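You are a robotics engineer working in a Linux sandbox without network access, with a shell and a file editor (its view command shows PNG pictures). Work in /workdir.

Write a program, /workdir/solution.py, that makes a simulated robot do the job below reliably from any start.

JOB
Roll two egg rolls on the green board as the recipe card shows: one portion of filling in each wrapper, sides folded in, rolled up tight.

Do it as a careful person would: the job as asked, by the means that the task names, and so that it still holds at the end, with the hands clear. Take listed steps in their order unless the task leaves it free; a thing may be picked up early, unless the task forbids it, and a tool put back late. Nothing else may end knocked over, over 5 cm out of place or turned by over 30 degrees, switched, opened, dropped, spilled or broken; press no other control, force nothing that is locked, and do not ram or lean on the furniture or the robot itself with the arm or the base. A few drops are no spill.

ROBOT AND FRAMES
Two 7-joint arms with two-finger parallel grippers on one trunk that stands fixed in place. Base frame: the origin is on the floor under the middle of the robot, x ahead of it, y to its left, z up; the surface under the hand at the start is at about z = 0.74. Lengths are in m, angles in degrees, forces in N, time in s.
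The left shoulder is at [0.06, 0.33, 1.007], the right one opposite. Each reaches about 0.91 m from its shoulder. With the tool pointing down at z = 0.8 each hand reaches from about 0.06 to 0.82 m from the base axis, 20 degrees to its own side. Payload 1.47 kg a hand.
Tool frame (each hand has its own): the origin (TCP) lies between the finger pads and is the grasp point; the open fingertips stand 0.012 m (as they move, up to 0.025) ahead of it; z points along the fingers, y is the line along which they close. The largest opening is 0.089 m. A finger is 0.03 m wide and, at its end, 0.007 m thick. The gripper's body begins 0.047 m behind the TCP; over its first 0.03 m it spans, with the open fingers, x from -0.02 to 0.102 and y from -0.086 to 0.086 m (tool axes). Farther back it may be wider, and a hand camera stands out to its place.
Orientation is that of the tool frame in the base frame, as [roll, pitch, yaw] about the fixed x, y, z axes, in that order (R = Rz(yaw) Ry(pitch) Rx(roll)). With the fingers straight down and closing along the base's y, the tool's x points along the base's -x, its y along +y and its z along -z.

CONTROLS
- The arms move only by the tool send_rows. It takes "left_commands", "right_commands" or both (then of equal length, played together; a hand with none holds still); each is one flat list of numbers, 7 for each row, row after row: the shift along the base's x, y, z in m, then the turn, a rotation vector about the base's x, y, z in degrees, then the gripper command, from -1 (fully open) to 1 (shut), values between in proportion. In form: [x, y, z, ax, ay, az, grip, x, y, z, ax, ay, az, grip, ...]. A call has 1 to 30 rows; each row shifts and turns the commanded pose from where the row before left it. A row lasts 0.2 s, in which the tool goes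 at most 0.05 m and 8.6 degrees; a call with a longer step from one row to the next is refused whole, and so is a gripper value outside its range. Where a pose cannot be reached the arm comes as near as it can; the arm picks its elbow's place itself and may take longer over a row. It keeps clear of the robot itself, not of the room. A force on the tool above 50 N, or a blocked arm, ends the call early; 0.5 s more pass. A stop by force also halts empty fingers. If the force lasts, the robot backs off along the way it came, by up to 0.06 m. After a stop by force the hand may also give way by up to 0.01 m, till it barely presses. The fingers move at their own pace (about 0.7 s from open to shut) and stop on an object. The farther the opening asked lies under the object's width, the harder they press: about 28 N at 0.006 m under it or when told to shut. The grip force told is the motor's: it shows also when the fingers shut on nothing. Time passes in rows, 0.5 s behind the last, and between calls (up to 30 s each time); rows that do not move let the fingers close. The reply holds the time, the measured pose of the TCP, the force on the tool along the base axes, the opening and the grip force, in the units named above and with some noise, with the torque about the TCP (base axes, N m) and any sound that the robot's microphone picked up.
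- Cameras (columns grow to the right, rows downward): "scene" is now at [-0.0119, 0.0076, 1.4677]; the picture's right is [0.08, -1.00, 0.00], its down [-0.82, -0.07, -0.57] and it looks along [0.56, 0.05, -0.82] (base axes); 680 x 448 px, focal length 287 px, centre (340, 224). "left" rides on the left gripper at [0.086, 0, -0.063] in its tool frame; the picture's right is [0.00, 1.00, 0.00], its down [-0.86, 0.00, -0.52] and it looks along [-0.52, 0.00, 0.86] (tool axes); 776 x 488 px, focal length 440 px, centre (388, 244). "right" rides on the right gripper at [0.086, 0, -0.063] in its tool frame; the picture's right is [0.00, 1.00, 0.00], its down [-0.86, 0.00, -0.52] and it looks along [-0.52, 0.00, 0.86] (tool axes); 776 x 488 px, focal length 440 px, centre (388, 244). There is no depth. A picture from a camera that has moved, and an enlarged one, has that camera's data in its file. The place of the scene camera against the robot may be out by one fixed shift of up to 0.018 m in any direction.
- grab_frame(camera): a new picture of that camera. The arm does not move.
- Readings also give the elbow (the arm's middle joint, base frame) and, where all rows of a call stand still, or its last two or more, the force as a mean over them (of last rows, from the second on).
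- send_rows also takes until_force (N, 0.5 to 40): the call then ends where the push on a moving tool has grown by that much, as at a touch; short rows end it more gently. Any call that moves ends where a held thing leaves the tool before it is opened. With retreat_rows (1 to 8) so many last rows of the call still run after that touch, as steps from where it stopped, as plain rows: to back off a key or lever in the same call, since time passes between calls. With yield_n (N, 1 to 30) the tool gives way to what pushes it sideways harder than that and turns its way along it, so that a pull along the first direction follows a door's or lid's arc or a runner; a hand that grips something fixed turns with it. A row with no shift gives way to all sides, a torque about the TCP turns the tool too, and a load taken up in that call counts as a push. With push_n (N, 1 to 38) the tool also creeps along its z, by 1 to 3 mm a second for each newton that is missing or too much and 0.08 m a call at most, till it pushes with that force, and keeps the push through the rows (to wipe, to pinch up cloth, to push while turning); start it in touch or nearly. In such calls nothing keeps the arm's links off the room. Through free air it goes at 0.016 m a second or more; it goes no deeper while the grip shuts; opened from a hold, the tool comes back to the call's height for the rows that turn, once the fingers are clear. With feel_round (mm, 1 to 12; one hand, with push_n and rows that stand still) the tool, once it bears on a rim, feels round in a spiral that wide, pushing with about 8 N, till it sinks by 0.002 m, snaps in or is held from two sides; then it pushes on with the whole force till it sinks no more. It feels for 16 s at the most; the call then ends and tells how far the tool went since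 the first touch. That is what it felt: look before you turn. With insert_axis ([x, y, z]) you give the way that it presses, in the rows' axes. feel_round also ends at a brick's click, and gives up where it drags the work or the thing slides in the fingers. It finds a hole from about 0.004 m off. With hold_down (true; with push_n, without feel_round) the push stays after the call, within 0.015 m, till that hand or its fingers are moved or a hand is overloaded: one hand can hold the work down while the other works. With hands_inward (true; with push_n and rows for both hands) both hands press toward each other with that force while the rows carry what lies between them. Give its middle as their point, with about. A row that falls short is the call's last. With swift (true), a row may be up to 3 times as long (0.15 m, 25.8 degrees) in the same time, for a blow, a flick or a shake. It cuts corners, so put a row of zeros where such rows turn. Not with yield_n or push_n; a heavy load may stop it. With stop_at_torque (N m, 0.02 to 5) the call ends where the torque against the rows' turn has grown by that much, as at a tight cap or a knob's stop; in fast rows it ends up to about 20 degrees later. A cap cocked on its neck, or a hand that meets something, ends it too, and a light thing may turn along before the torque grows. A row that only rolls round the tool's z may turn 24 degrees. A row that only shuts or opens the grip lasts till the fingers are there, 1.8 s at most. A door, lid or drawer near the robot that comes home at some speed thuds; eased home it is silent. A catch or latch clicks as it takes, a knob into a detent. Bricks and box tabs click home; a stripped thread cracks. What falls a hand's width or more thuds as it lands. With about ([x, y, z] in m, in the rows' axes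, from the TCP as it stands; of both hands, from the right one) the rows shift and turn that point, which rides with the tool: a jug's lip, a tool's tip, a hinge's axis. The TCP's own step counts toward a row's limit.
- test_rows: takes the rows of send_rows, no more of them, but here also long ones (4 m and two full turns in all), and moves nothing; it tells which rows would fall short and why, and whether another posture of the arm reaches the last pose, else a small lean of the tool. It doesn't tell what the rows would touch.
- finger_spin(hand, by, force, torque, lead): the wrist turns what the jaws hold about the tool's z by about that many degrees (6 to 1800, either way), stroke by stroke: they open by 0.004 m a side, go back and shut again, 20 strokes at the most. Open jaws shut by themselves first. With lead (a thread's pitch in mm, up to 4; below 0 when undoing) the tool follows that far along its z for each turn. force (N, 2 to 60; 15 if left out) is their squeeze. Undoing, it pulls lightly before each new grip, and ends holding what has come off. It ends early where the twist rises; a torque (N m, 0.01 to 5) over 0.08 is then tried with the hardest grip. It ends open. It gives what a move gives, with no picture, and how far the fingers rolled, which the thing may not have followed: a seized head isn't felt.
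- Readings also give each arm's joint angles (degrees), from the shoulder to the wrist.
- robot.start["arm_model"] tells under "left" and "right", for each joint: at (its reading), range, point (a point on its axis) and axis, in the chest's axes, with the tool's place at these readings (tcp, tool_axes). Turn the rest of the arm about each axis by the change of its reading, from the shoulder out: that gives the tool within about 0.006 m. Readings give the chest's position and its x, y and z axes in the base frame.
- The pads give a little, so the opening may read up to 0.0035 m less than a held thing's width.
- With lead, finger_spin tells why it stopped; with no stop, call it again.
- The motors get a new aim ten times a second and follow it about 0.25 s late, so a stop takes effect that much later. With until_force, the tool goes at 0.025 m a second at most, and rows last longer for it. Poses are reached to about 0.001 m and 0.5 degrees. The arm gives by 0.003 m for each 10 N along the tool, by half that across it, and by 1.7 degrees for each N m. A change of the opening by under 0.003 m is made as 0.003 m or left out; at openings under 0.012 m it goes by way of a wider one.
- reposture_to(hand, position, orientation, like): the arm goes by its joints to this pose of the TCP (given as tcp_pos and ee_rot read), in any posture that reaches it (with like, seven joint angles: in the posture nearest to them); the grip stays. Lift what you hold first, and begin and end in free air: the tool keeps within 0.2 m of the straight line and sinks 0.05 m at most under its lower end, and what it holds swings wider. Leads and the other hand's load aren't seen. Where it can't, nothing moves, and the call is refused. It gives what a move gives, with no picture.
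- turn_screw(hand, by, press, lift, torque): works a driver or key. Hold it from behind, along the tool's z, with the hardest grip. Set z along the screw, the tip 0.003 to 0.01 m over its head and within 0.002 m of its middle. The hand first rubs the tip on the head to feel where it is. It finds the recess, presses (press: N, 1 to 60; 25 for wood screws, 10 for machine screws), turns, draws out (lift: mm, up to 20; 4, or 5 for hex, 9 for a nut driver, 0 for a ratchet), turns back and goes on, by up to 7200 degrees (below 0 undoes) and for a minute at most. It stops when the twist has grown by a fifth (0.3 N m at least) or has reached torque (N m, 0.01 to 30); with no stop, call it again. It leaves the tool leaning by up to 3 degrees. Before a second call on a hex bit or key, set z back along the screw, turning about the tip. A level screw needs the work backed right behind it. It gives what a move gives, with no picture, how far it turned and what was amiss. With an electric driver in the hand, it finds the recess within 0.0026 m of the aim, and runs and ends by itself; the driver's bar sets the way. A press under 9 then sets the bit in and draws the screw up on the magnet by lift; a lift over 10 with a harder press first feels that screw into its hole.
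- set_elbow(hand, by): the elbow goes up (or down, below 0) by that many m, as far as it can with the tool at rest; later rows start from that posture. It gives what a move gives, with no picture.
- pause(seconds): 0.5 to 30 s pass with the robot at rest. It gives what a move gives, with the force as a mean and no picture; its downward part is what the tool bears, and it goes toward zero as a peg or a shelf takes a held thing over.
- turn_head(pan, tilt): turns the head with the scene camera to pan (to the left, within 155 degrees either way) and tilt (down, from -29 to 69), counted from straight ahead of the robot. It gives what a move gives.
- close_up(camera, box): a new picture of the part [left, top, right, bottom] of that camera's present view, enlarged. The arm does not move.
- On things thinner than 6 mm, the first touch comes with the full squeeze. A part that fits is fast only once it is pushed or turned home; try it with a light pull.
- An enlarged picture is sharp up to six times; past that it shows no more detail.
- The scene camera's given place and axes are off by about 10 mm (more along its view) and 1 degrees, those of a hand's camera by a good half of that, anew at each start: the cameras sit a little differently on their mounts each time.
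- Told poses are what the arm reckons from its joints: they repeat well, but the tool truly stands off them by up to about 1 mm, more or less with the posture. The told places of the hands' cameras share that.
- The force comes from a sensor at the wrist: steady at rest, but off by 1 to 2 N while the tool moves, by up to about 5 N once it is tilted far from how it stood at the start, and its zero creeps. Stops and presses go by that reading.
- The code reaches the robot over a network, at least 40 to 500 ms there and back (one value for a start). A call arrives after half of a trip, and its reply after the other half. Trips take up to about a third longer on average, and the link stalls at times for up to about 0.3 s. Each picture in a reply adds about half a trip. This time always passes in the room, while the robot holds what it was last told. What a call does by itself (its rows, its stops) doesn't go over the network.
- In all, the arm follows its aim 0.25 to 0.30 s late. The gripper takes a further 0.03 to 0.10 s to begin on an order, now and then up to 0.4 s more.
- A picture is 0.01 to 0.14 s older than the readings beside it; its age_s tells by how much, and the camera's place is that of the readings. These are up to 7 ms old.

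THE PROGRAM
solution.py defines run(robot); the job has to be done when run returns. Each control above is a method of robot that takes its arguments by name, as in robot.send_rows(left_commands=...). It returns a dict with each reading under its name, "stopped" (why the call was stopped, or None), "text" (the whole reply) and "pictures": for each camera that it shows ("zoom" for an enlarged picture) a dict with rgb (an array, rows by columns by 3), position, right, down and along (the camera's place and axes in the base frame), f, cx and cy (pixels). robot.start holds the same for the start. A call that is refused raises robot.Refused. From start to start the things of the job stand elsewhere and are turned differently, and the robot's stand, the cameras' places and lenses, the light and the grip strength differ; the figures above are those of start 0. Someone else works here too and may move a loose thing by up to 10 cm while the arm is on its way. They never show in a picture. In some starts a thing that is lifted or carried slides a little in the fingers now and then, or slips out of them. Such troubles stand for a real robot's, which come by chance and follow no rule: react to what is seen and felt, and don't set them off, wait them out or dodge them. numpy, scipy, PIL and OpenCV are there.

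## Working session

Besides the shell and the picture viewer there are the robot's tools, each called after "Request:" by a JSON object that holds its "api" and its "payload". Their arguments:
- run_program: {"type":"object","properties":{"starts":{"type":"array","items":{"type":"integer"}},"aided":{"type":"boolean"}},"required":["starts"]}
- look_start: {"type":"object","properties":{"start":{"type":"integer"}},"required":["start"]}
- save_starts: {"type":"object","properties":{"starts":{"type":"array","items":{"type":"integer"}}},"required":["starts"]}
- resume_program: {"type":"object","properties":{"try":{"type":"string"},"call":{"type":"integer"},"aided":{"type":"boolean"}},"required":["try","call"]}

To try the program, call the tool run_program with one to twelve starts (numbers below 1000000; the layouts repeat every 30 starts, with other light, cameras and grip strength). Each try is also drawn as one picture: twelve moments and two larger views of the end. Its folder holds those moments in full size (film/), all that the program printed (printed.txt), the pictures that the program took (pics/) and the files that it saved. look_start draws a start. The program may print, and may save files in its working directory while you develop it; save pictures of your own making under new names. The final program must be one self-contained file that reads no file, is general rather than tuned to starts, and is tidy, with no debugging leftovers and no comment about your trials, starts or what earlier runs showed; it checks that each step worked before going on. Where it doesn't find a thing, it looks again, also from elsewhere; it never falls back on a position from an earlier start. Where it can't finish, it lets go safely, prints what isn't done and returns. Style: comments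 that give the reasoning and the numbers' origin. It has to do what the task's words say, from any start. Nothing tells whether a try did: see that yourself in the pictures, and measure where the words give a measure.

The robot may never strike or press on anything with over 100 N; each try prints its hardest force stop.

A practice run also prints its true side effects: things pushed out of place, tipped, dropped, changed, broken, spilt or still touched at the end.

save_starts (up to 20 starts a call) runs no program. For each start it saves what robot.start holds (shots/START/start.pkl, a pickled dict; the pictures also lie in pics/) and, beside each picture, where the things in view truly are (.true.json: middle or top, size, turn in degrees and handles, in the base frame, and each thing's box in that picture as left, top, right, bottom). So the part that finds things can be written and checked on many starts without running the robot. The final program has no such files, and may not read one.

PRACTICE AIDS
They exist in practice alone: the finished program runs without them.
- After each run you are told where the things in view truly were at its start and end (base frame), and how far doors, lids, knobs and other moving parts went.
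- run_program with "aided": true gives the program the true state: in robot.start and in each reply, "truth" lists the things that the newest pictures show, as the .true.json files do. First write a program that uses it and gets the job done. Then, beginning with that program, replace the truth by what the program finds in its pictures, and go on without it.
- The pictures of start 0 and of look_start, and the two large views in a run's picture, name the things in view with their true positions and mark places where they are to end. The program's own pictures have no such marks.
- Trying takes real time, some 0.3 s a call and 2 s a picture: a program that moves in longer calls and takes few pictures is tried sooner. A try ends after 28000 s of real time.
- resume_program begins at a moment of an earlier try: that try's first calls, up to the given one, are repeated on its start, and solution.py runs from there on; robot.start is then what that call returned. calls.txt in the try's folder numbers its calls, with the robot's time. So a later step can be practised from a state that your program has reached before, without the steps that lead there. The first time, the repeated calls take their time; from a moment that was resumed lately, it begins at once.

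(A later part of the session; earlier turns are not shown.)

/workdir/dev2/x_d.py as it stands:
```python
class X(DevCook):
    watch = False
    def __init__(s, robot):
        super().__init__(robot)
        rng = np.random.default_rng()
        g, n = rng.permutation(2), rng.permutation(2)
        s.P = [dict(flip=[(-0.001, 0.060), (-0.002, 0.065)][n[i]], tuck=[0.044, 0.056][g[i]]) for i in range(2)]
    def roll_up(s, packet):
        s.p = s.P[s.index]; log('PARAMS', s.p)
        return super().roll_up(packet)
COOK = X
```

```bash
cd /workdir/dev2; cat devlayer.py; ./mk.sh x_d.py; cat an2.py ears.py ends.py crop.py
```

```text
# ======================================================== dev layer (logging only)
import pickle, time, traceback
LOG = open('log.txt', 'a')
def log(*a): print(*a, file=LOG, flush=True)
def r3(x, n=3): return np.round(np.array(x, float), n).tolist()

class Spy:
    def __init__(s, robot): s.r = robot; s.start = robot.start; s.Refused = robot.Refused; s.truth = None; s.n = 0; s.pic = None
    def __getattr__(s, name):
        def call(**kw):
            r = getattr(s.r, name)(**kw); s.n += 1
            if name in ('grab_frame', 'close_up'):
                s.truth = r.get('truth'); s.pic = list(r['pictures'].values())[0]
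            if name == 'send_rows':
                h = 'left' if 'left_commands' in kw else 'right'
                log('   .%d t=%s %s n=%d %s p=%s F=%s w=%s g=%s %s %s' % (s.n, r['time'], h[0], len(kw[h + '_commands']) // 7, 'P' if 'push_n' in kw else 'U' if 'until_force' in kw else '-', r[h + '_tcp_pos'], r[h + '_contact_force'], r[h + '_width'], r[h + '_grasp_force'], (r['stopped'] or '')[:60], r.get('sound') or ''))
            return r
        return call

class DevCook(Cook):
    count = 0; tag = 'x'; watch = True
    def near(s, name, p):
        ts = [t for t in (s.robot.truth or []) if name in t['name'] and np.linalg.norm((np.array(t['centre']) - p)[:2]) < 0.13]
        return min(ts, key=lambda t: np.linalg.norm(np.array(t['centre']) - p), default=None)
    def keep(s, name):
        cv2.imwrite(name + '.jpg', np.ascontiguousarray(np.array(s.robot.pic['rgb'], np.uint8)[..., ::-1]))
    def note(s, what, **k):
        out = ''
        f = k.get('frame')
        if what in ('calibrated', 'sheet'):
            t = s.near('wrapper', f.origin); out = 'miss %.4f z %.4f' % (k['miss'], BOARD_Z)
            if t: out += ' err %s' % r3(f.local(np.array(t['own_corners']).mean(0)), 4)
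            if what == 'calibrated': out += ' mount %s' % r3(k['hand'].mount, 4)
        elif what in ('filling', 'placed'):
            t = s.near('pork', f.origin)
            if t: out = 'err %s yawerr %.1f tilt %s' % (r3(f.local(np.array(t['centre'])), 4), nearest_turn(t['yaw'] + 90 - f.yaw, 0, 180), t['tilt'])
            if what == 'placed': out += ' off %s skew %.1f' % (r3(k['off'], 4), k['skew'])
        elif what in ('grip', 'pinch'): out = 'w %s g %s' % (k['hand'].read('width'), k['hand'].read('grasp_force'))
        elif what == 'packet':
            p = k['packet']; s.count += 1; name = '%s%02d' % (s.tag, s.count); s.keep(name)
            out = '%s at %s yaw %.1f L %.3f W %.3f tail %.3f' % (name, r3(s.board.local(p.frame.origin)), p.frame.yaw, p.length, p.width, p.tail_off)
            if p.pink is not None: out += ' pink %s n%d' % (r3(np.percentile(p.pink[:, 0], [5, 95])), len(p.pink))
            t = s.near('pork', p.frame.origin); w = s.near('wrapper', p.frame.at(p.length / 2))
            if t: out += ' | core %s skew %.0f tilt %s' % (r3(p.frame.local(np.array(t['centre']))), nearest_turn(t['yaw'] + 90 - p.frame.yaw, 0, 180), t['tilt'])
            if w: out += ' | far %s top %.3f open %s' % (r3(p.frame.local(np.array(w['own_corners'])[2:].mean(0))), w['top_z'] - BOARD_Z, w['lies_open'])
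            if w and t: out += ' ears %s' % r3([[*(p.frame.local(np.array(c)) - p.frame.local(np.array(t['centre']))), c[2] - BOARD_Z] for c in w['own_corners'][:2]])
        elif what == 'free':
            h = k['hand']; s.free = h.read('contact_force'), h.read('torque'); out = '%s q %s E %s' % (h.side, r3(h.read('joint angles'), 0), r3(h.read('elbow'), 2))
        elif what == 'lane':
            h = k['hand']; out = '%s near %s turn %.0f strain %.3f' % (h.side, r3(s.board.local(f.origin)), f.yaw - s.board.yaw, s.strain(h, f, k['length']))
        elif what == 'stroke':
            h = k['hand']; F = h.read('contact_force') - s.free[0]; T = h.read('torque') - s.free[1]
            x = -(T @ f.v + 0.008 * (F @ f.u)) / max(F[2], 1)
            out = 'tcp %.3f z %.4f F %.1f %.1f %.1f contact %.3f (%.3f) side %.3f' % (f.local(h.pos)[0], k['height'], F @ f.u, F @ f.v, F[2], f.local(h.pos)[0] + x, x, T @ f.u / max(F[2], 1))
            if s.watch:
                s.robot.grab_frame(camera=h.side)
                t = s.near('pork', h.pos); w = s.near('wrapper', h.pos)
                if t: out += ' | core %.3f z %.3f tilt %s skew %.0f' % (f.local(np.array(t['centre']))[0], t['centre'][2] - BOARD_Z, t['tilt'], nearest_turn(t['yaw'] + 90 - f.yaw, 0, 180))
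                if w: out += ' far %.3f' % f.local(np.array(w['own_corners'])[2:].mean(0))[0]
        else: out = ' '.join('%s=%s' % kv for kv in k.items())
        log(what, '#%d' % s.robot.n, out)
    def fold_sides(s, index):
        s.tag = 'RL'[index]; s.count = 0; s.index = index; log('==', s.tag)
        return super().fold_sides(index)

def run(robot):
    cook = COOK(Spy(robot))
    try:
        cook.work()
    except GiveUp as trouble:
        print(f'Not done: {trouble}')
    except Exception:
        print(traceback.format_exc())
    cook.clear()
COOK = DevCook
import sys,re,glob
for d in sorted(glob.glob('/workdir/runs/%s_*'%sys.argv[1]),key=lambda x:int(x.split('start')[1])):
    if len(sys.argv)>2 and d.split('start')[1] not in sys.argv[2:]: continue
    for l in open(d+'/log.txt'):
        if l.startswith('abort'): print(' AB'+l.split('done=')[1].split()[0]+('s' if 'True' in l else ''),end='')
        if l.startswith('mishap'): print(' MISHAP',end='')
        if l.startswith('lane'): print(' lane-'+l.split()[2][0],end='')
        if l.startswith('=='): print('\n'+d.split('start')[-1]+l.strip()[3:],end=' ')
        if l.startswith('PARAMS'): print(re.sub(r"[':,{}]",'',l[7:]).strip(),end='')
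        if l.startswith('packet') and not re.search(r' [RL]0[12] ',l):
            m=re.search(r'(\w\d\d) at .* L (\S+) W (\S+)',l); k=re.search(r'pink .* n(\d+)',l)
            print(' %d/%d'%(round(float(m[2])*1000),round(float(m[3])*1000))+('p%d'%(int(k[1])//100) if k else ''),end='')
    t=open(d+'/printed.txt').read().strip()
    if t: print('  !!',t[-300:],end='')
print()
import sys,re,glob,numpy as np
for run in sys.argv[1:]:
  for d in sorted(glob.glob('/workdir/runs/%s_*'%run),key=lambda x:int(x.split('start')[1])):
    prev=None;par='';side=[]
    for l in open(d+'/log.txt'):
        if l.startswith('PARAMS'): par=re.sub(r"[':,{}()]",'',l[7:]).strip()
        if l.startswith('lane'): hand=l.split()[2][0]
        if l.startswith('stroke'): side.append(float(re.search(r'side (\S+)',l)[1]))
        if l.startswith('packet'):
            m=re.search(r'(\w\d\d) at .* L (\S+) W (\S+)',l); L=float(m[2])
            e=re.search(r'ears (.*)',l); c=re.search(r'core (\[.*?\]) skew (\S+) tilt (\S+)',l)
            cur=(L,float(m[3]),eval(e[1]) if e else None,eval(c[1]) if c else None, c and c[2], c and c[3])
            if prev and prev[0]>0.2 and 0.14<L<0.185:
                f=lambda a:' '.join('%3d'%round(1000*x) for x in np.ravel(a)) if a is not None else '-'
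                print(d.split('start')[1]+m[1][0],hand,par,'| core',f(prev[3]),'sk',prev[4],'ears',f(np.array(prev[2])[:,1]),'-> L',f([L,cur[1]]),'t',cur[5],'ears',f(cur[2]),'side %d'%(1000*np.mean(side[-4:])))
            prev=cur
import sys,glob,cv2,numpy as np
run=sys.argv[1]
ds=sorted(glob.glob('/workdir/runs/%s_*'%run),key=lambda x:int(x.split('start')[1]))
tiles=[]
for d in ds:
    for t in 'RL':
        fs=sorted(glob.glob(d+'/%s[0-9][0-9].jpg'%t))
        if not fs: im=np.zeros((200,320,3),np.uint8)
        else:
            im=cv2.imread(fs[-1]); im=im[245:470,208:568]; im=cv2.resize(im,(320,200))
        cv2.putText(im,d.split('start')[1]+t+(fs[-1][-6:-4] if fs else ''),(4,16),0,.55,(0,0,255),2)
        tiles.append(im)
while len(tiles)%4: tiles.append(np.zeros_like(tiles[0]))
cv2.imwrite('/tmp/m.png',np.vstack([np.hstack(tiles[i:i+4]) for i in range(0,len(tiles),4)]))
import sys,cv2,numpy as np
run,cols=sys.argv[1],int(sys.argv[2]); tiles=[]
import re
for a in sys.argv[3:]:
    m=re.match(r'(\d+)([RL]\d\d)',a); im=cv2.imread('/workdir/runs/%s_start%s/%s.jpg'%(run,m[1],m[2]))
    im=im[130:450,228:548].copy(); cv2.putText(im,a,(4,16),0,.55,(0,0,255),2); tiles.append(im)
while len(tiles)%cols: tiles.append(np.zeros_like(tiles[0]))
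cv2.imwrite('/tmp/m.png',np.vstack([np.hstack(tiles[i:i+cols]) for i in range(0,len(tiles),cols)]))
```

```bash
cd /workdir/dev2; sed -n 805,895p main.py
```

```text
                    return view
                mended += 1
                self.leads = lying + self.leads
            elif attempt:
                self.look_for_strays()
            self.fetch(goal, viewer, firmly=attempt > 1 and not lying)
        raise GiveUp('the filling would not stay in its place')

    # -- step 2: fold both sides in

    def pinch_and_fold(self, hand, edge, side, gap, inside):
        """Fold in a side (1 left, -1 right) whose edge is at that frame, gap from the middle line.

        One finger stands on the wrapper, by inside from the edge, the other on the board beside it. As
        they shut, the wrapper buckles up between them. Tells whether they held it.
        """
        out = side * edge.v
        opening = 0.034
        # Leaning by 2 degrees lifts the inner finger by about the wrapper's thickness.
        angles = np.array([edge.yaw, 0, -side * 2])
        hand.travel(tcp_for(edge.at(v=side * (opening / 2 - inside), z=0.008), angles, opening), angles, opening)
        hand.touch(0.012, 2)
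        hand.press(4, rows=2)
        # The hand moves inward as it shuts, so that the inner finger stands still and holds the wrapper.
        hand.press(4, -out * (opening - 0.008) / 2, rows=4, opening=0.008)
        hand.press(4, rows=1, opening=0.0)
        self.note('pinch', hand=hand)
        # A doubled wrapper reads as 0.003, empty fingers as 0.
        held = hand.read('width') > 0.0015
        if held:
            # The edge goes over in an arc to 0.02 short of the middle line and 0.02 over the board, from
            # where it falls. The arc is lower than the flap is wide, so the wrapper is not lifted.
            start = hand.tip
            across = gap - 0.02 + (start - edge.origin) @ out
            arc, whole = [], 0.8 * np.pi
            for part in np.arange(1, 11) / 10:
                inward = across * (1 - np.cos(part * whole)) / (1 - np.cos(whole))
                tip = start - out * inward + UP * 0.035 * np.sin(part * whole)
                leaning = angles + [0, 0, side * 25 * part]
                arc.append((tcp_for(tip, leaning, 0.01), leaning, 0.0))
            hand.send(hand.steps_through(arc))
            hand.angles = arc[-1][1]
        # Opening just a little and drawing back along the fingers leaves the flap as it lies.
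        hand.grip(0.016, 0.016)
        hand.move(hand.pos - 0.04 * hand.rot[:, 2], step=0.014)
        return held

    def fold_side(self, hand, view, index, side):
        """Fold one side till it lies in along its whole length; returns the last view."""
        # Less than 0.017 of wrapper does not buckle; far more leaves a lip that springs back.
        inside = 0.0205
        for _ in range(6):
            sheet, gaps = side_gaps(view, self.sheets[index], side)
            self.sheets[index] = sheet
            still_open = STATIONS[gaps > FOLDED_HALF + 0.02]
            if len(still_open) < 2:
                return view
            # Held just beyond the filling, the flap comes over both that and the tail.
            u = -0.04 if still_open[0] < -0.055 and still_open[-1] > -0.025 else np.median(still_open)
            beside = np.abs(STATIONS - u) < 0.035
            gap, flare = np.median(gaps[np.abs(STATIONS - u) < 0.015]), slope(STATIONS[beside], gaps[beside])
            edge = sheet.moved(u, side * gap, side * np.degrees(np.arctan(flare)))
            if not self.pinch_and_fold(hand, edge, side, gap, inside):
                inside += 0.002
            view = self.view_sheet(hand, index)
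        raise GiveUp('a side would not stay folded in')

    def fold_sides(self, index):
        """Make sure of the filling, fold both sides over it and set the folds; returns the packet."""
        view = self.fill(index)
        hand = self.use(self.nearest_hand(self.sheets[index].origin))
        for side in (-1, 1):
            view = self.fold_side(hand, view, index, side)
        packet = self.packet_in(view, self.sheets[index].moved(u=-SHEET / 2), SHEET)
        # The flaps stand up over the filling and blur the near end; the far edge is sharp.
        packet.frame, packet.length = packet.frame.moved(u=packet.length - SHEET), SHEET
        # Open folds would be a step for the roll to climb. One finger presses beside each fold, in three
        # places that leave little more than a finger's width between them.
        for u in (0.185, 0.143, 0.1):
            self.press_tail(hand, packet.frame.moved(u, packet.tail_off * u / SHEET), 0.085, 8)
        return packet

    def press_tail(self, hand, spot, opening, force):
        """Set both fingertips on the flat part of a packet. Leaning the hand adds 3 mm of reach a degree."""
        excess = np.linalg.norm((spot.origin - hand.shoulder)[:2]) - REACH
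        angles = (spot.yaw, -np.clip(excess / 0.003, 0, 30), 0)
        hand.travel(tcp_for(spot.at(z=0.018), angles, opening), angles, opening, safe_z=CLEAR_Z)
        hand.touch(0.02, 2.5)
        hand.press(force)

    def packet_in(self, view, guess, length):
```

Request:
{"api": "run_program", "payload": {"starts": [210,211,212,213,214,215,216,218,219,220,221,222], "aided": true}}

```text
start 210: the program ran to its end; ended at 527 s after 271 calls; force stops 0; side effects: none; picture: runs/088_start210/film.png
truly, at the start (base frame, m): square wrapper middle [0.513, 0.282, 0.753], its own corners [[0.416, 0.399, 0.753], [0.396, 0.185, 0.753], [0.61, 0.165, 0.753], [0.63, 0.379, 0.753]], 100% lying open; square wrapper middle [0.489, 0.033, 0.753], its own corners [[0.392, 0.15, 0.753], [0.372, -0.064, 0.753], [0.586, -0.084, 0.753], [0.606, 0.13, 0.753]], 100% lying open; pork filling portion middle [0.545, -0.25, 0.756], turned -67.0 degrees; pork filling portion middle [0.609, -0.223, 0.756], turned -67.0 degrees; green rolling board middle [0.501, 0.157, 0.746], turned -95.0 degrees; square filling dish middle [0.577, -0.236, 0.746], turned -67.0 degrees; mini egg roll middle [0.44, -0.51, 0.757], turned 0.0 degrees
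truly, at the end (base frame, m): square wrapper middle [0.568, 0.24, 0.771], its own corners [[0.575, 0.279, 0.78], [0.597, 0.205, 0.778], [0.585, 0.233, 0.755], [0.58, 0.236, 0.755]], 14% lying open; square wrapper middle [0.567, -0.027, 0.771], its own corners [[0.591, 0.017, 0.759], [0.563, -0.097, 0.76], [0.574, -0.028, 0.753], [0.568, -0.001, 0.754]], 13% lying open; mini egg roll middle [0.44, -0.51, 0.757], turned 0.0 degrees; mini egg roll middle [0.44, -0.562, 0.757], turned 0.0 degrees; mini egg roll middle [0.44, -0.614, 0.757], turned 0.0 degrees; mini egg roll middle [0.44, -0.666, 0.757], turned 0.0 degrees; small baking sheet middle [0.5, -0.588, 0.745], turned -90.0 degrees; mini egg roll middle [0.56, -0.51, 0.757], turned 0.0 degrees; mini egg roll middle [0.56, -0.562, 0.757], turned 0.0 degrees; rack leg middle [0.43, -0.8, 0.783], turned -90.0 degrees; mini egg roll middle [0.56, -0.614, 0.757], turned 0.0 degrees; mini egg roll middle [0.56, -0.666, 0.757], turned 0.0 degrees; rack leg middle [0.43, -0.84, 0.783], turned -90.0 degrees

start 211: the program ran to its end; ended at 526 s after 252 calls; force stops 0; side effects: none; picture: runs/088_start211/film.png
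truly, at the start (base frame, m): square wrapper middle [0.609, 0.299, 0.753], its own corners [[0.51, 0.414, 0.753], [0.494, 0.2, 0.753], [0.709, 0.184, 0.753], [0.724, 0.399, 0.753]], 100% lying open; square wrapper middle [0.591, 0.05, 0.753], its own corners [[0.492, 0.165, 0.753], [0.476, -0.05, 0.753], [0.691, -0.065, 0.753], [0.706, 0.149, 0.753]], 100% lying open; pork filling portion middle [0.604, -0.251, 0.756], turned -98.0 degrees; pork filling portion middle [0.673, -0.26, 0.756], turned -98.0 degrees; green rolling board middle [0.6, 0.175, 0.746], turned -94.0 degrees; mini egg roll middle [0.54, -0.614, 0.757], turned 0.0 degrees; mini egg roll middle [0.54, -0.562, 0.757], turned 0.0 degrees; mini egg roll middle [0.54, -0.666, 0.757], turned 0.0 degrees; mini egg roll middle [0.54, -0.51, 0.757], turned 0.0 degrees; rack leg middle [0.53, -0.8, 0.783], turned -90.0 degrees; rack leg middle [0.53, -0.84, 0.783], turned -90.0 degrees; small baking sheet middle [0.6, -0.588, 0.745], turned -90.0 degrees; recipe card middle [0.933, 0.057, 0.873], turned -102.0 degrees; mini egg roll middle [0.66, -0.614, 0.757], turned 0.0 degrees; leg block middle [0.53, -0.86, 0.75], turned -90.0 degrees; mini egg roll middle [0.66, -0.562, 0.757], turned 0.0 degrees
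truly, at the end (base frame, m): square wrapper middle [0.666, 0.321, 0.771], its own corners [[0.667, 0.363, 0.778], [0.7, 0.297, 0.773], [0.678, 0.326, 0.755], [0.674, 0.329, 0.755]], 12% lying open; square wrapper middle [0.665, -0.008, 0.771], its own corners [[0.691, 0.023, 0.773], [0.681, -0.033, 0.775], [0.677, -0.006, 0.755], [0.674, -0.001, 0.755]], 13% lying open; mini egg roll middle [0.54, -0.51, 0.757], turned 0.0 degrees; mini egg roll middle [0.54, -0.562, 0.757], turned 0.0 degrees; mini egg roll middle [0.54, -0.614, 0.757], turned 0.0 degrees; mini egg roll middle [0.54, -0.666, 0.757], turned 0.0 degrees; small baking sheet middle [0.6, -0.588, 0.745], turned -90.0 degrees

start 212: the program ran to its end; ended at 549 s after 293 calls; force stops 0; side effects: none; picture: runs/088_start212/film.png
truly, at the start (base frame, m): square wrapper middle [0.566, 0.341, 0.753], its own corners [[0.456, 0.447, 0.753], [0.46, 0.232, 0.753], [0.675, 0.236, 0.753], [0.671, 0.451, 0.753]], 100% lying open; square wrapper middle [0.57, 0.091, 0.753], its own corners [[0.461, 0.197, 0.753], [0.465, -0.018, 0.753], [0.68, -0.014, 0.753], [0.676, 0.201, 0.753]], 100% lying open; pork filling portion middle [0.496, -0.154, 0.756], turned -91.0 degrees; pork filling portion middle [0.566, -0.156, 0.756], turned -91.0 degrees; square filling dish middle [0.531, -0.155, 0.746], turned -91.0 degrees; green rolling board middle [0.568, 0.216, 0.746], turned -89.0 degrees; recipe card middle [0.86, 0.28, 0.873], turned -95.0 degrees; mini egg roll middle [0.49, -0.41, 0.757], turned 0.0 degrees
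truly, at the end (base frame, m): square wrapper middle [0.535, 0.266, 0.752], its own corners [[0.429, 0.239, 0.772], [0.467, 0.201, 0.793], [0.627, 0.319, 0.755], [0.626, 0.311, 0.757]], 52% lying open; square wrapper middle [0.703, 0.047, 0.766], its own corners [[0.677, 0.067, 0.761], [0.677, 0.025, 0.772], [0.759, 0.048, 0.757], [0.758, 0.051, 0.759]], 22% lying open; pork filling portion middle [0.467, 0.228, 0.754], turned -63.0 degrees; mini egg roll middle [0.49, -0.514, 0.757], turned 0.0 degrees; mini egg roll middle [0.49, -0.566, 0.757], turned 0.0 degrees; mini egg roll middle [0.49, -0.462, 0.757], turned 0.0 degrees; rack leg middle [0.48, -0.7, 0.783], turned -90.0 degrees; mini egg roll middle [0.49, -0.41, 0.757], turned 0.0 degrees; rack leg middle [0.48, -0.74, 0.783], turned -90.0 degrees; small baking sheet middle [0.55, -0.488, 0.745], turned -90.0 degrees; leg block middle [0.48, -0.76, 0.75], turned -90.0 degrees; mini egg roll middle [0.61, -0.514, 0.757], turned 0.0 degrees; mini egg roll middle [0.61, -0.566, 0.757], turned 0.0 degrees; mini egg roll middle [0.61, -0.462, 0.757], turned 0.0 degrees; mini egg roll middle [0.61, -0.41, 0.757], turned 0.0 degrees
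Not done: the left roll: the wrapper is out of sight
Not done: the right roll: the wrapper is out of sight

start 213: the program ran to its end; ended at 518 s after 269 calls; force stops 0; side effects: none; picture: runs/088_start213/film.png
truly, at the start (base frame, m): square wrapper middle [0.618, 0.304, 0.753], its own corners [[0.522, 0.422, 0.753], [0.5, 0.208, 0.753], [0.714, 0.186, 0.753], [0.735, 0.4, 0.753]], 100% lying open; square wrapper middle [0.593, 0.055, 0.753], its own corners [[0.497, 0.173, 0.753], [0.475, -0.041, 0.753], [0.689, -0.062, 0.753], [0.711, 0.152, 0.753]], 100% lying open; pork filling portion middle [0.544, -0.242, 0.756], turned -59.0 degrees; pork filling portion middle [0.604, -0.207, 0.756], turned -59.0 degrees; square filling dish middle [0.574, -0.225, 0.746], turned -59.0 degrees; green rolling board middle [0.605, 0.18, 0.746], turned -96.0 degrees; mini egg roll middle [0.54, -0.46, 0.757], turned 0.0 degrees
truly, at the end (base frame, m): square wrapper middle [0.675, 0.307, 0.77], its own corners [[0.677, 0.354, 0.778], [0.703, 0.288, 0.768], [0.691, 0.316, 0.755], [0.689, 0.318, 0.755]], 13% lying open; square wrapper middle [0.667, 0.0, 0.77], its own corners [[0.695, 0.043, 0.777], [0.678, -0.042, 0.776], [0.687, -0.001, 0.755], [0.683, 0.003, 0.755]], 13% lying open; mini egg roll middle [0.54, -0.512, 0.757], turned 0.0 degrees; mini egg roll middle [0.54, -0.564, 0.757], turned 0.0 degrees; mini egg roll middle [0.54, -0.46, 0.757], turned 0.0 degrees; mini egg roll middle [0.54, -0.616, 0.757], turned 0.0 degrees; small baking sheet middle [0.6, -0.538, 0.745], turned -90.0 degrees

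start 214: the program ran to its end; ended at 487 s after 262 calls; force stops 0; side effects: none; picture: runs/088_start214/film.png
truly, at the start (base frame, m): square wrapper middle [0.59, 0.209, 0.753], its own corners [[0.49, 0.323, 0.753], [0.476, 0.109, 0.753], [0.69, 0.094, 0.753], [0.705, 0.309, 0.753]], 100% lying open; square wrapper middle [0.574, -0.041, 0.753], its own corners [[0.474, 0.074, 0.753], [0.459, -0.141, 0.753], [0.674, -0.155, 0.753], [0.688, 0.059, 0.753]], 100% lying open; pork filling portion middle [0.585, -0.306, 0.756], turned -74.0 degrees; pork filling portion middle [0.652, -0.286, 0.756], turned -74.0 degrees; green rolling board middle [0.582, 0.084, 0.746], turned -94.0 degrees; mini egg roll middle [0.54, -0.612, 0.757], turned 0.0 degrees; mini egg roll middle [0.54, -0.664, 0.757], turned 0.0 degrees; mini egg roll middle [0.54, -0.56, 0.757], turned 0.0 degrees; mini egg roll middle [0.54, -0.716, 0.757], turned 0.0 degrees; rack leg middle [0.53, -0.85, 0.783], turned -90.0 degrees; small baking sheet middle [0.6, -0.638, 0.745], turned -90.0 degrees; rack leg middle [0.53, -0.89, 0.783], turned -90.0 degrees
truly, at the end (base frame, m): square wrapper middle [0.648, 0.198, 0.771], its own corners [[0.661, 0.234, 0.769], [0.674, 0.133, 0.772], [0.666, 0.199, 0.755], [0.659, 0.221, 0.756]], 13% lying open; square wrapper middle [0.651, -0.054, 0.771], its own corners [[0.673, -0.025, 0.775], [0.662, -0.106, 0.769], [0.666, -0.055, 0.754], [0.664, -0.051, 0.755]], 12% lying open; mini egg roll middle [0.54, -0.56, 0.757], turned 0.0 degrees; mini egg roll middle [0.54, -0.612, 0.757], turned 0.0 degrees; mini egg roll middle [0.54, -0.664, 0.757], turned 0.0 degrees; mini egg roll middle [0.54, -0.716, 0.757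], turned 0.0 degrees; small baking sheet middle [0.6, -0.638, 0.745], turned -90.0 degrees

start 215: the program ran to its end; ended at 480 s after 251 calls; force stops 0; side effects: none; picture: runs/088_start215/film.png
truly, at the start (base frame, m): square wrapper middle [0.566, 0.349, 0.753], its own corners [[0.462, 0.46, 0.753], [0.456, 0.245, 0.753], [0.671, 0.238, 0.753], [0.677, 0.453, 0.753]], 100% lying open; square wrapper middle [0.559, 0.099, 0.753], its own corners [[0.455, 0.21, 0.753], [0.448, -0.005, 0.753], [0.663, -0.011, 0.753], [0.67, 0.203, 0.753]], 100% lying open; pork filling portion middle [0.538, -0.165, 0.756], turned -112.0 degrees; pork filling portion middle [0.603, -0.191, 0.756], turned -112.0 degrees; green rolling board middle [0.563, 0.224, 0.746], turned -92.0 degrees; square filling dish middle [0.571, -0.178, 0.746], turned -112.0 degrees; mini egg roll middle [0.54, -0.46, 0.757], turned 0.0 degrees
truly, at the end (base frame, m): square wrapper middle [0.619, 0.312, 0.771], its own corners [[0.615, 0.363, 0.777], [0.657, 0.273, 0.774], [0.629, 0.319, 0.755], [0.626, 0.32, 0.755]], 13% lying open; square wrapper middle [0.624, 0.037, 0.77], its own corners [[0.653, 0.066, 0.774], [0.635, 0.018, 0.765], [0.644, 0.037, 0.755], [0.642, 0.041, 0.755]], 13% lying open; mini egg roll middle [0.54, -0.512, 0.757], turned 0.0 degrees; mini egg roll middle [0.54, -0.564, 0.757], turned 0.0 degrees; mini egg roll middle [0.54, -0.46, 0.757], turned 0.0 degrees; mini egg roll middle [0.54, -0.616, 0.757], turned 0.0 degrees; rack leg middle [0.53, -0.75, 0.783], turned -90.0 degrees; small baking sheet middle [0.6, -0.538, 0.745], turned -90.0 degrees

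start 216: the program ran to its end; ended at 538 s after 280 calls; force stops 0; side effects: none; picture: runs/088_start216/film.png
truly, at the start (base frame, m): square wrapper middle [0.513, 0.287, 0.753], its own corners [[0.407, 0.396, 0.753], [0.405, 0.181, 0.753], [0.62, 0.179, 0.753], [0.622, 0.394, 0.753]], 100% lying open; square wrapper middle [0.511, 0.037, 0.753], its own corners [[0.405, 0.146, 0.753], [0.403, -0.069, 0.753], [0.618, -0.071, 0.753], [0.62, 0.144, 0.753]], 100% lying open; pork filling portion middle [0.472, -0.218, 0.756], turned -96.0 degrees; pork filling portion middle [0.541, -0.226, 0.756], turned -96.0 degrees; square filling dish middle [0.506, -0.222, 0.746], turned -96.0 degrees; mini egg roll middle [0.61, -0.46, 0.757], turned 0.0 degrees; green rolling board middle [0.512, 0.162, 0.746], turned -91.0 degrees; mini egg roll middle [0.49, -0.46, 0.757], turned 0.0 degrees; mini egg roll middle [0.61, -0.512, 0.757], turned 0.0 degrees; mini egg roll middle [0.49, -0.512, 0.757], turned 0.0 degrees; small baking sheet middle [0.55, -0.538, 0.745], turned -90.0 degrees; mini egg roll middle [0.61, -0.564, 0.757], turned 0.0 degrees; mini egg roll middle [0.49, -0.564, 0.757], turned 0.0 degrees
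truly, at the end (base frame, m): square wrapper middle [0.59, 0.209, 0.771], its own corners [[0.605, 0.255, 0.761], [0.6, 0.144, 0.766], [0.589, 0.21, 0.753], [0.588, 0.213, 0.753]], 14% lying open; square wrapper middle [0.581, -0.017, 0.77], its own corners [[0.603, 0.026, 0.779], [0.595, -0.058, 0.773], [0.601, -0.018, 0.755], [0.599, -0.015, 0.755]], 13% lying open; mini egg roll middle [0.49, -0.512, 0.757], turned 0.0 degrees; mini egg roll middle [0.49, -0.564, 0.757], turned 0.0 degrees; mini egg roll middle [0.49, -0.46, 0.757], turned 0.0 degrees; mini egg roll middle [0.49, -0.616, 0.757], turned 0.0 degrees; small baking sheet middle [0.55, -0.538, 0.745], turned -90.0 degrees; mini egg roll middle [0.61, -0.512, 0.757], turned 0.0 degrees; mini egg roll middle [0.61, -0.564, 0.757], turned 0.0 degrees; mini egg roll middle [0.61, -0.46, 0.757], turned 0.0 degrees; mini egg roll middle [0.61, -0.616, 0.757], turned 0.0 degrees; leg block middle [0.48, -0.81, 0.75], turned -90.0 degrees

start 218: the program ran to its end; ended at 466 s after 243 calls; force stops 0; side effects: none; picture: runs/088_start218/film.png
truly, at the start (base frame, m): square wrapper middle [0.484, 0.233, 0.753], its own corners [[0.365, 0.327, 0.753], [0.389, 0.114, 0.753], [0.603, 0.139, 0.753], [0.578, 0.352, 0.753]], 100% lying open; square wrapper middle [0.512, -0.015, 0.753], its own corners [[0.393, 0.079, 0.753], [0.418, -0.135, 0.753], [0.632, -0.11, 0.753], [0.607, 0.104, 0.753]], 100% lying open; pork filling portion middle [0.384, -0.321, 0.756], turned -89.0 degrees; pork filling portion middle [0.454, -0.32, 0.756], turned -89.0 degrees; square filling dish middle [0.419, -0.321, 0.746], turned -89.0 degrees; green rolling board middle [0.498, 0.109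, 0.746], turned -83.0 degrees
truly, at the end (base frame, m): square wrapper middle [0.555, 0.234, 0.771], its own corners [[0.567, 0.286, 0.77], [0.58, 0.21, 0.77], [0.568, 0.236, 0.755], [0.564, 0.24, 0.755]], 13% lying open; square wrapper middle [0.59, -0.034, 0.77], its own corners [[0.606, -0.001, 0.766], [0.611, -0.055, 0.772], [0.604, -0.032, 0.755], [0.602, -0.029, 0.755]], 13% lying open; mini egg roll middle [0.44, -0.56, 0.757], turned 0.0 degrees; mini egg roll middle [0.44, -0.612, 0.757], turned 0.0 degrees; mini egg roll middle [0.44, -0.664, 0.757], turned 0.0 degrees; mini egg roll middle [0.44, -0.716, 0.757], turned 0.0 degrees; small baking sheet middle [0.5, -0.638, 0.745], turned -90.0 degrees; square filling dish middle [0.419, -0.321, 0.746], turned -89.0 degrees; mini egg roll middle [0.56, -0.56, 0.757], turned 0.0 degrees; mini egg roll middle [0.56, -0.612, 0.757], turned 0.0 degrees; mini egg roll middle [0.56, -0.664, 0.757], turned 0.0 degrees; rack leg middle [0.43, -0.85, 0.783], turned -90.0 degrees; mini egg roll middle [0.56, -0.716, 0.757], turned 0.0 degrees

start 219: the program ran to its end; ended at 563 s after 280 calls; force stops 0; side effects: none; picture: runs/088_start219/film.png
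truly, at the start (base frame, m): square wrapper middle [0.516, 0.345, 0.753], its own corners [[0.425, 0.467, 0.753], [0.394, 0.255, 0.753], [0.607, 0.223, 0.753], [0.638, 0.436, 0.753]], 100% lying open; square wrapper middle [0.48, 0.098, 0.753], its own corners [[0.389, 0.22, 0.753], [0.358, 0.007, 0.753], [0.57, -0.024, 0.753], [0.602, 0.189, 0.753]], 100% lying open; pork filling portion middle [0.513, -0.214, 0.756], turned -110.0 degrees; pork filling portion middle [0.579, -0.238, 0.756], turned -110.0 degrees; green rolling board middle [0.498, 0.222, 0.746], turned -98.0 degrees; square filling dish middle [0.546, -0.226, 0.746], turned -110.0 degrees; recipe card middle [0.828, 0.166, 0.873], turned -83.0 degrees; mini egg roll middle [0.44, -0.46, 0.757], turned 0.0 degrees; mini egg roll middle [0.56, -0.46, 0.757], turned 0.0 degrees; mini egg roll middle [0.44, -0.512, 0.757], turned 0.0 degrees
truly, at the end (base frame, m): square wrapper middle [0.559, 0.235, 0.771], its own corners [[0.576, 0.28, 0.781], [0.579, 0.187, 0.767], [0.572, 0.247, 0.755], [0.568, 0.248, 0.755]], 13% lying open; square wrapper middle [0.555, 0.041, 0.771], its own corners [[0.573, 0.051, 0.77], [0.569, 0.009, 0.772], [0.561, 0.041, 0.754], [0.564, 0.063, 0.755]], 12% lying open; mini egg roll middle [0.44, -0.512, 0.757], turned 0.0 degrees; mini egg roll middle [0.44, -0.564, 0.757], turned 0.0 degrees; mini egg roll middle [0.44, -0.46, 0.757], turned 0.0 degrees; mini egg roll middle [0.44, -0.616, 0.757], turned 0.0 degrees; small baking sheet middle [0.5, -0.538, 0.745], turned -90.0 degrees; mini egg roll middle [0.56, -0.512, 0.757], turned 0.0 degrees; mini egg roll middle [0.56, -0.564, 0.757], turned 0.0 degrees; mini egg roll middle [0.56, -0.46, 0.757], turned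 0.0 degrees; mini egg roll middle [0.56, -0.616, 0.757], turned 0.0 degrees; leg block middle [0.43, -0.81, 0.75], turned -90.0 degrees

start 220: the program ran to its end; ended at 591 s after 269 calls; force stops 0; side effects: none; picture: runs/088_start220/film.png
truly, at the start (base frame, m): square wrapper middle [0.398, 0.272, 0.753], its own corners [[0.299, 0.388, 0.753], [0.283, 0.173, 0.753], [0.497, 0.156, 0.753], [0.514, 0.371, 0.753]], 100% lying open; square wrapper middle [0.379, 0.023, 0.753], its own corners [[0.28, 0.138, 0.753], [0.263, -0.076, 0.753], [0.477, -0.093, 0.753], [0.494, 0.122, 0.753]], 100% lying open; pork filling portion middle [0.452, -0.261, 0.756], turned -84.0 degrees; pork filling portion middle [0.522, -0.254, 0.756], turned -84.0 degrees; square filling dish middle [0.487, -0.257, 0.746], turned -84.0 degrees; green rolling board middle [0.388, 0.147, 0.746], turned -94.0 degrees; recipe card middle [0.693, 0.191, 0.873], turned -86.0 degrees; mini egg roll middle [0.46, -0.51, 0.757], turned 0.0 degrees; mini egg roll middle [0.34, -0.51, 0.757], turned 0.0 degrees
truly, at the end (base frame, m): square wrapper middle [0.443, 0.255, 0.77], its own corners [[0.437, 0.31, 0.779], [0.471, 0.234, 0.767], [0.459, 0.266, 0.755], [0.455, 0.267, 0.755]], 13% lying open; square wrapper middle [0.444, -0.023, 0.771], its own corners [[0.467, 0.01, 0.78], [0.457, -0.052, 0.771], [0.461, -0.02, 0.755], [0.46, 0.0, 0.758]], 13% lying open; mini egg roll middle [0.34, -0.51, 0.757], turned 0.0 degrees; mini egg roll middle [0.34, -0.562, 0.757], turned 0.0 degrees; mini egg roll middle [0.34, -0.614, 0.757], turned 0.0 degrees; mini egg roll middle [0.34, -0.666, 0.757], turned 0.0 degrees; small baking sheet middle [0.4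, -0.588, 0.745], turned -90.0 degrees; mini egg roll middle [0.46, -0.51, 0.757], turned 0.0 degrees; mini egg roll middle [0.46, -0.562, 0.757], turned 0.0 degrees; mini egg roll middle [0.46, -0.614, 0.757], turned 0.0 degrees; mini egg roll middle [0.46, -0.666, 0.757], turned 0.0 degrees; rack leg middle [0.33, -0.8, 0.783], turned -90.0 degrees; rack leg middle [0.33, -0.84, 0.783], turned -90.0 degrees; leg block middle [0.33, -0.86, 0.75], turned -90.0 degrees; square filling dish middle [0.487, -0.257, 0.746], turned -84.0 degrees

start 221: the program ran to its end; ended at 498 s after 253 calls; force stops 0; side effects: none; picture: runs/088_start221/film.png
truly, at the start (base frame, m): square wrapper middle [0.516, 0.208, 0.753], its own corners [[0.398, 0.303, 0.753], [0.421, 0.089, 0.753], [0.634, 0.112, 0.753], [0.612, 0.326, 0.753]], 100% lying open; square wrapper middle [0.542, -0.041, 0.753], its own corners [[0.424, 0.055, 0.753], [0.447, -0.159, 0.753], [0.661, -0.137, 0.753], [0.638, 0.077, 0.753]], 100% lying open; pork filling portion middle [0.483, -0.33, 0.756], turned -68.0 degrees; pork filling portion middle [0.548, -0.304, 0.756], turned -68.0 degrees; green rolling board middle [0.529, 0.083, 0.746], turned -84.0 degrees; square filling dish middle [0.516, -0.317, 0.746], turned -68.0 degrees
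truly, at the end (base frame, m): square wrapper middle [0.602, 0.22, 0.772], its own corners [[0.619, 0.244, 0.767], [0.613, 0.202, 0.758], [0.607, 0.223, 0.753], [0.6, 0.245, 0.754]], 13% lying open; square wrapper middle [0.619, -0.042, 0.771], its own corners [[0.636, -0.005, 0.774], [0.632, -0.118, 0.769], [0.633, -0.04, 0.755], [0.631, -0.037, 0.755]], 13% lying open; mini egg roll middle [0.49, -0.56, 0.757], turned 0.0 degrees; mini egg roll middle [0.49, -0.612, 0.757], turned 0.0 degrees; mini egg roll middle [0.49, -0.664, 0.757], turned 0.0 degrees; mini egg roll middle [0.49, -0.716, 0.757], turned 0.0 degrees; small baking sheet middle [0.55, -0.638, 0.745], turned -90.0 degrees; square filling dish middle [0.516, -0.317, 0.746], turned -68.0 degrees; mini egg roll middle [0.61, -0.56, 0.757], turned 0.0 degrees; mini egg roll middle [0.61, -0.612, 0.757], turned 0.0 degrees; mini egg roll middle [0.61, -0.664, 0.757], turned 0.0 degrees

start 222: the program ran to its end; ended at 518 s after 259 calls; force stops 0; side effects: none; picture: runs/088_start222/film.png
truly, at the start (base frame, m): square wrapper middle [0.423, 0.152, 0.753], its own corners [[0.317, 0.261, 0.753], [0.315, 0.046, 0.753], [0.53, 0.044, 0.753], [0.532, 0.259, 0.753]], 100% lying open; square wrapper middle [0.421, -0.098, 0.753], its own corners [[0.314, 0.011, 0.753], [0.312, -0.204, 0.753], [0.527, -0.206, 0.753], [0.529, 0.009, 0.753]], 100% lying open; pork filling portion middle [0.373, -0.357, 0.756], turned -93.0 degrees; pork filling portion middle [0.442, -0.36, 0.756], turned -93.0 degrees; green rolling board middle [0.422, 0.027, 0.746], turned -91.0 degrees; mini egg roll middle [0.34, -0.662, 0.757], turned 0.0 degrees; mini egg roll middle [0.34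, -0.714, 0.757], turned 0.0 degrees; mini egg roll middle [0.34, -0.61, 0.757], turned 0.0 degrees; mini egg roll middle [0.34, -0.766, 0.757], turned 0.0 degrees; small baking sheet middle [0.4, -0.688, 0.745], turned -90.0 degrees; recipe card middle [0.693, -0.072, 0.873], turned -89.0 degrees; mini egg roll middle [0.46, -0.662, 0.757], turned 0.0 degrees; rack leg middle [0.33, -0.9, 0.783], turned -90.0 degrees; mini egg roll middle [0.46, -0.714, 0.757], turned 0.0 degrees; mini egg roll middle [0.46, -0.61, 0.757], turned 0.0 degrees; mini egg roll middle [0.46, -0.766, 0.757], turned 0.0 degrees
truly, at the end (base frame, m): square wrapper middle [0.498, 0.117, 0.771], its own corners [[0.513, 0.153, 0.771], [0.51, 0.074, 0.761], [0.517, 0.106, 0.755], [0.513, 0.129, 0.757]], 13% lying open; square wrapper middle [0.494, -0.101, 0.771], its own corners [[0.512, -0.068, 0.768], [0.505, -0.154, 0.767], [0.51, -0.105, 0.755], [0.508, -0.082, 0.758]], 12% lying open; mini egg roll middle [0.34, -0.61, 0.757], turned 0.0 degrees; mini egg roll middle [0.34, -0.662, 0.757], turned 0.0 degrees; mini egg roll middle [0.34, -0.714, 0.757], turned 0.0 degrees; mini egg roll middle [0.46, -0.61, 0.757], turned 0.0 degrees; small baking sheet middle [0.4, -0.688, 0.745], turned -90.0 degrees; mini egg roll middle [0.46, -0.662, 0.757], turned 0.0 degrees; square filling dish middle [0.408, -0.359, 0.746], turned -93.0 degrees; mini egg roll middle [0.34, -0.766, 0.757], turned 0.0 degrees; mini egg roll middle [0.46, -0.714, 0.757], turned 0.0 degrees; mini egg roll middle [0.46, -0.766, 0.757], turned 0.0 degrees; rack leg middle [0.33, -0.9, 0.783], turned -90.0 degrees
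```

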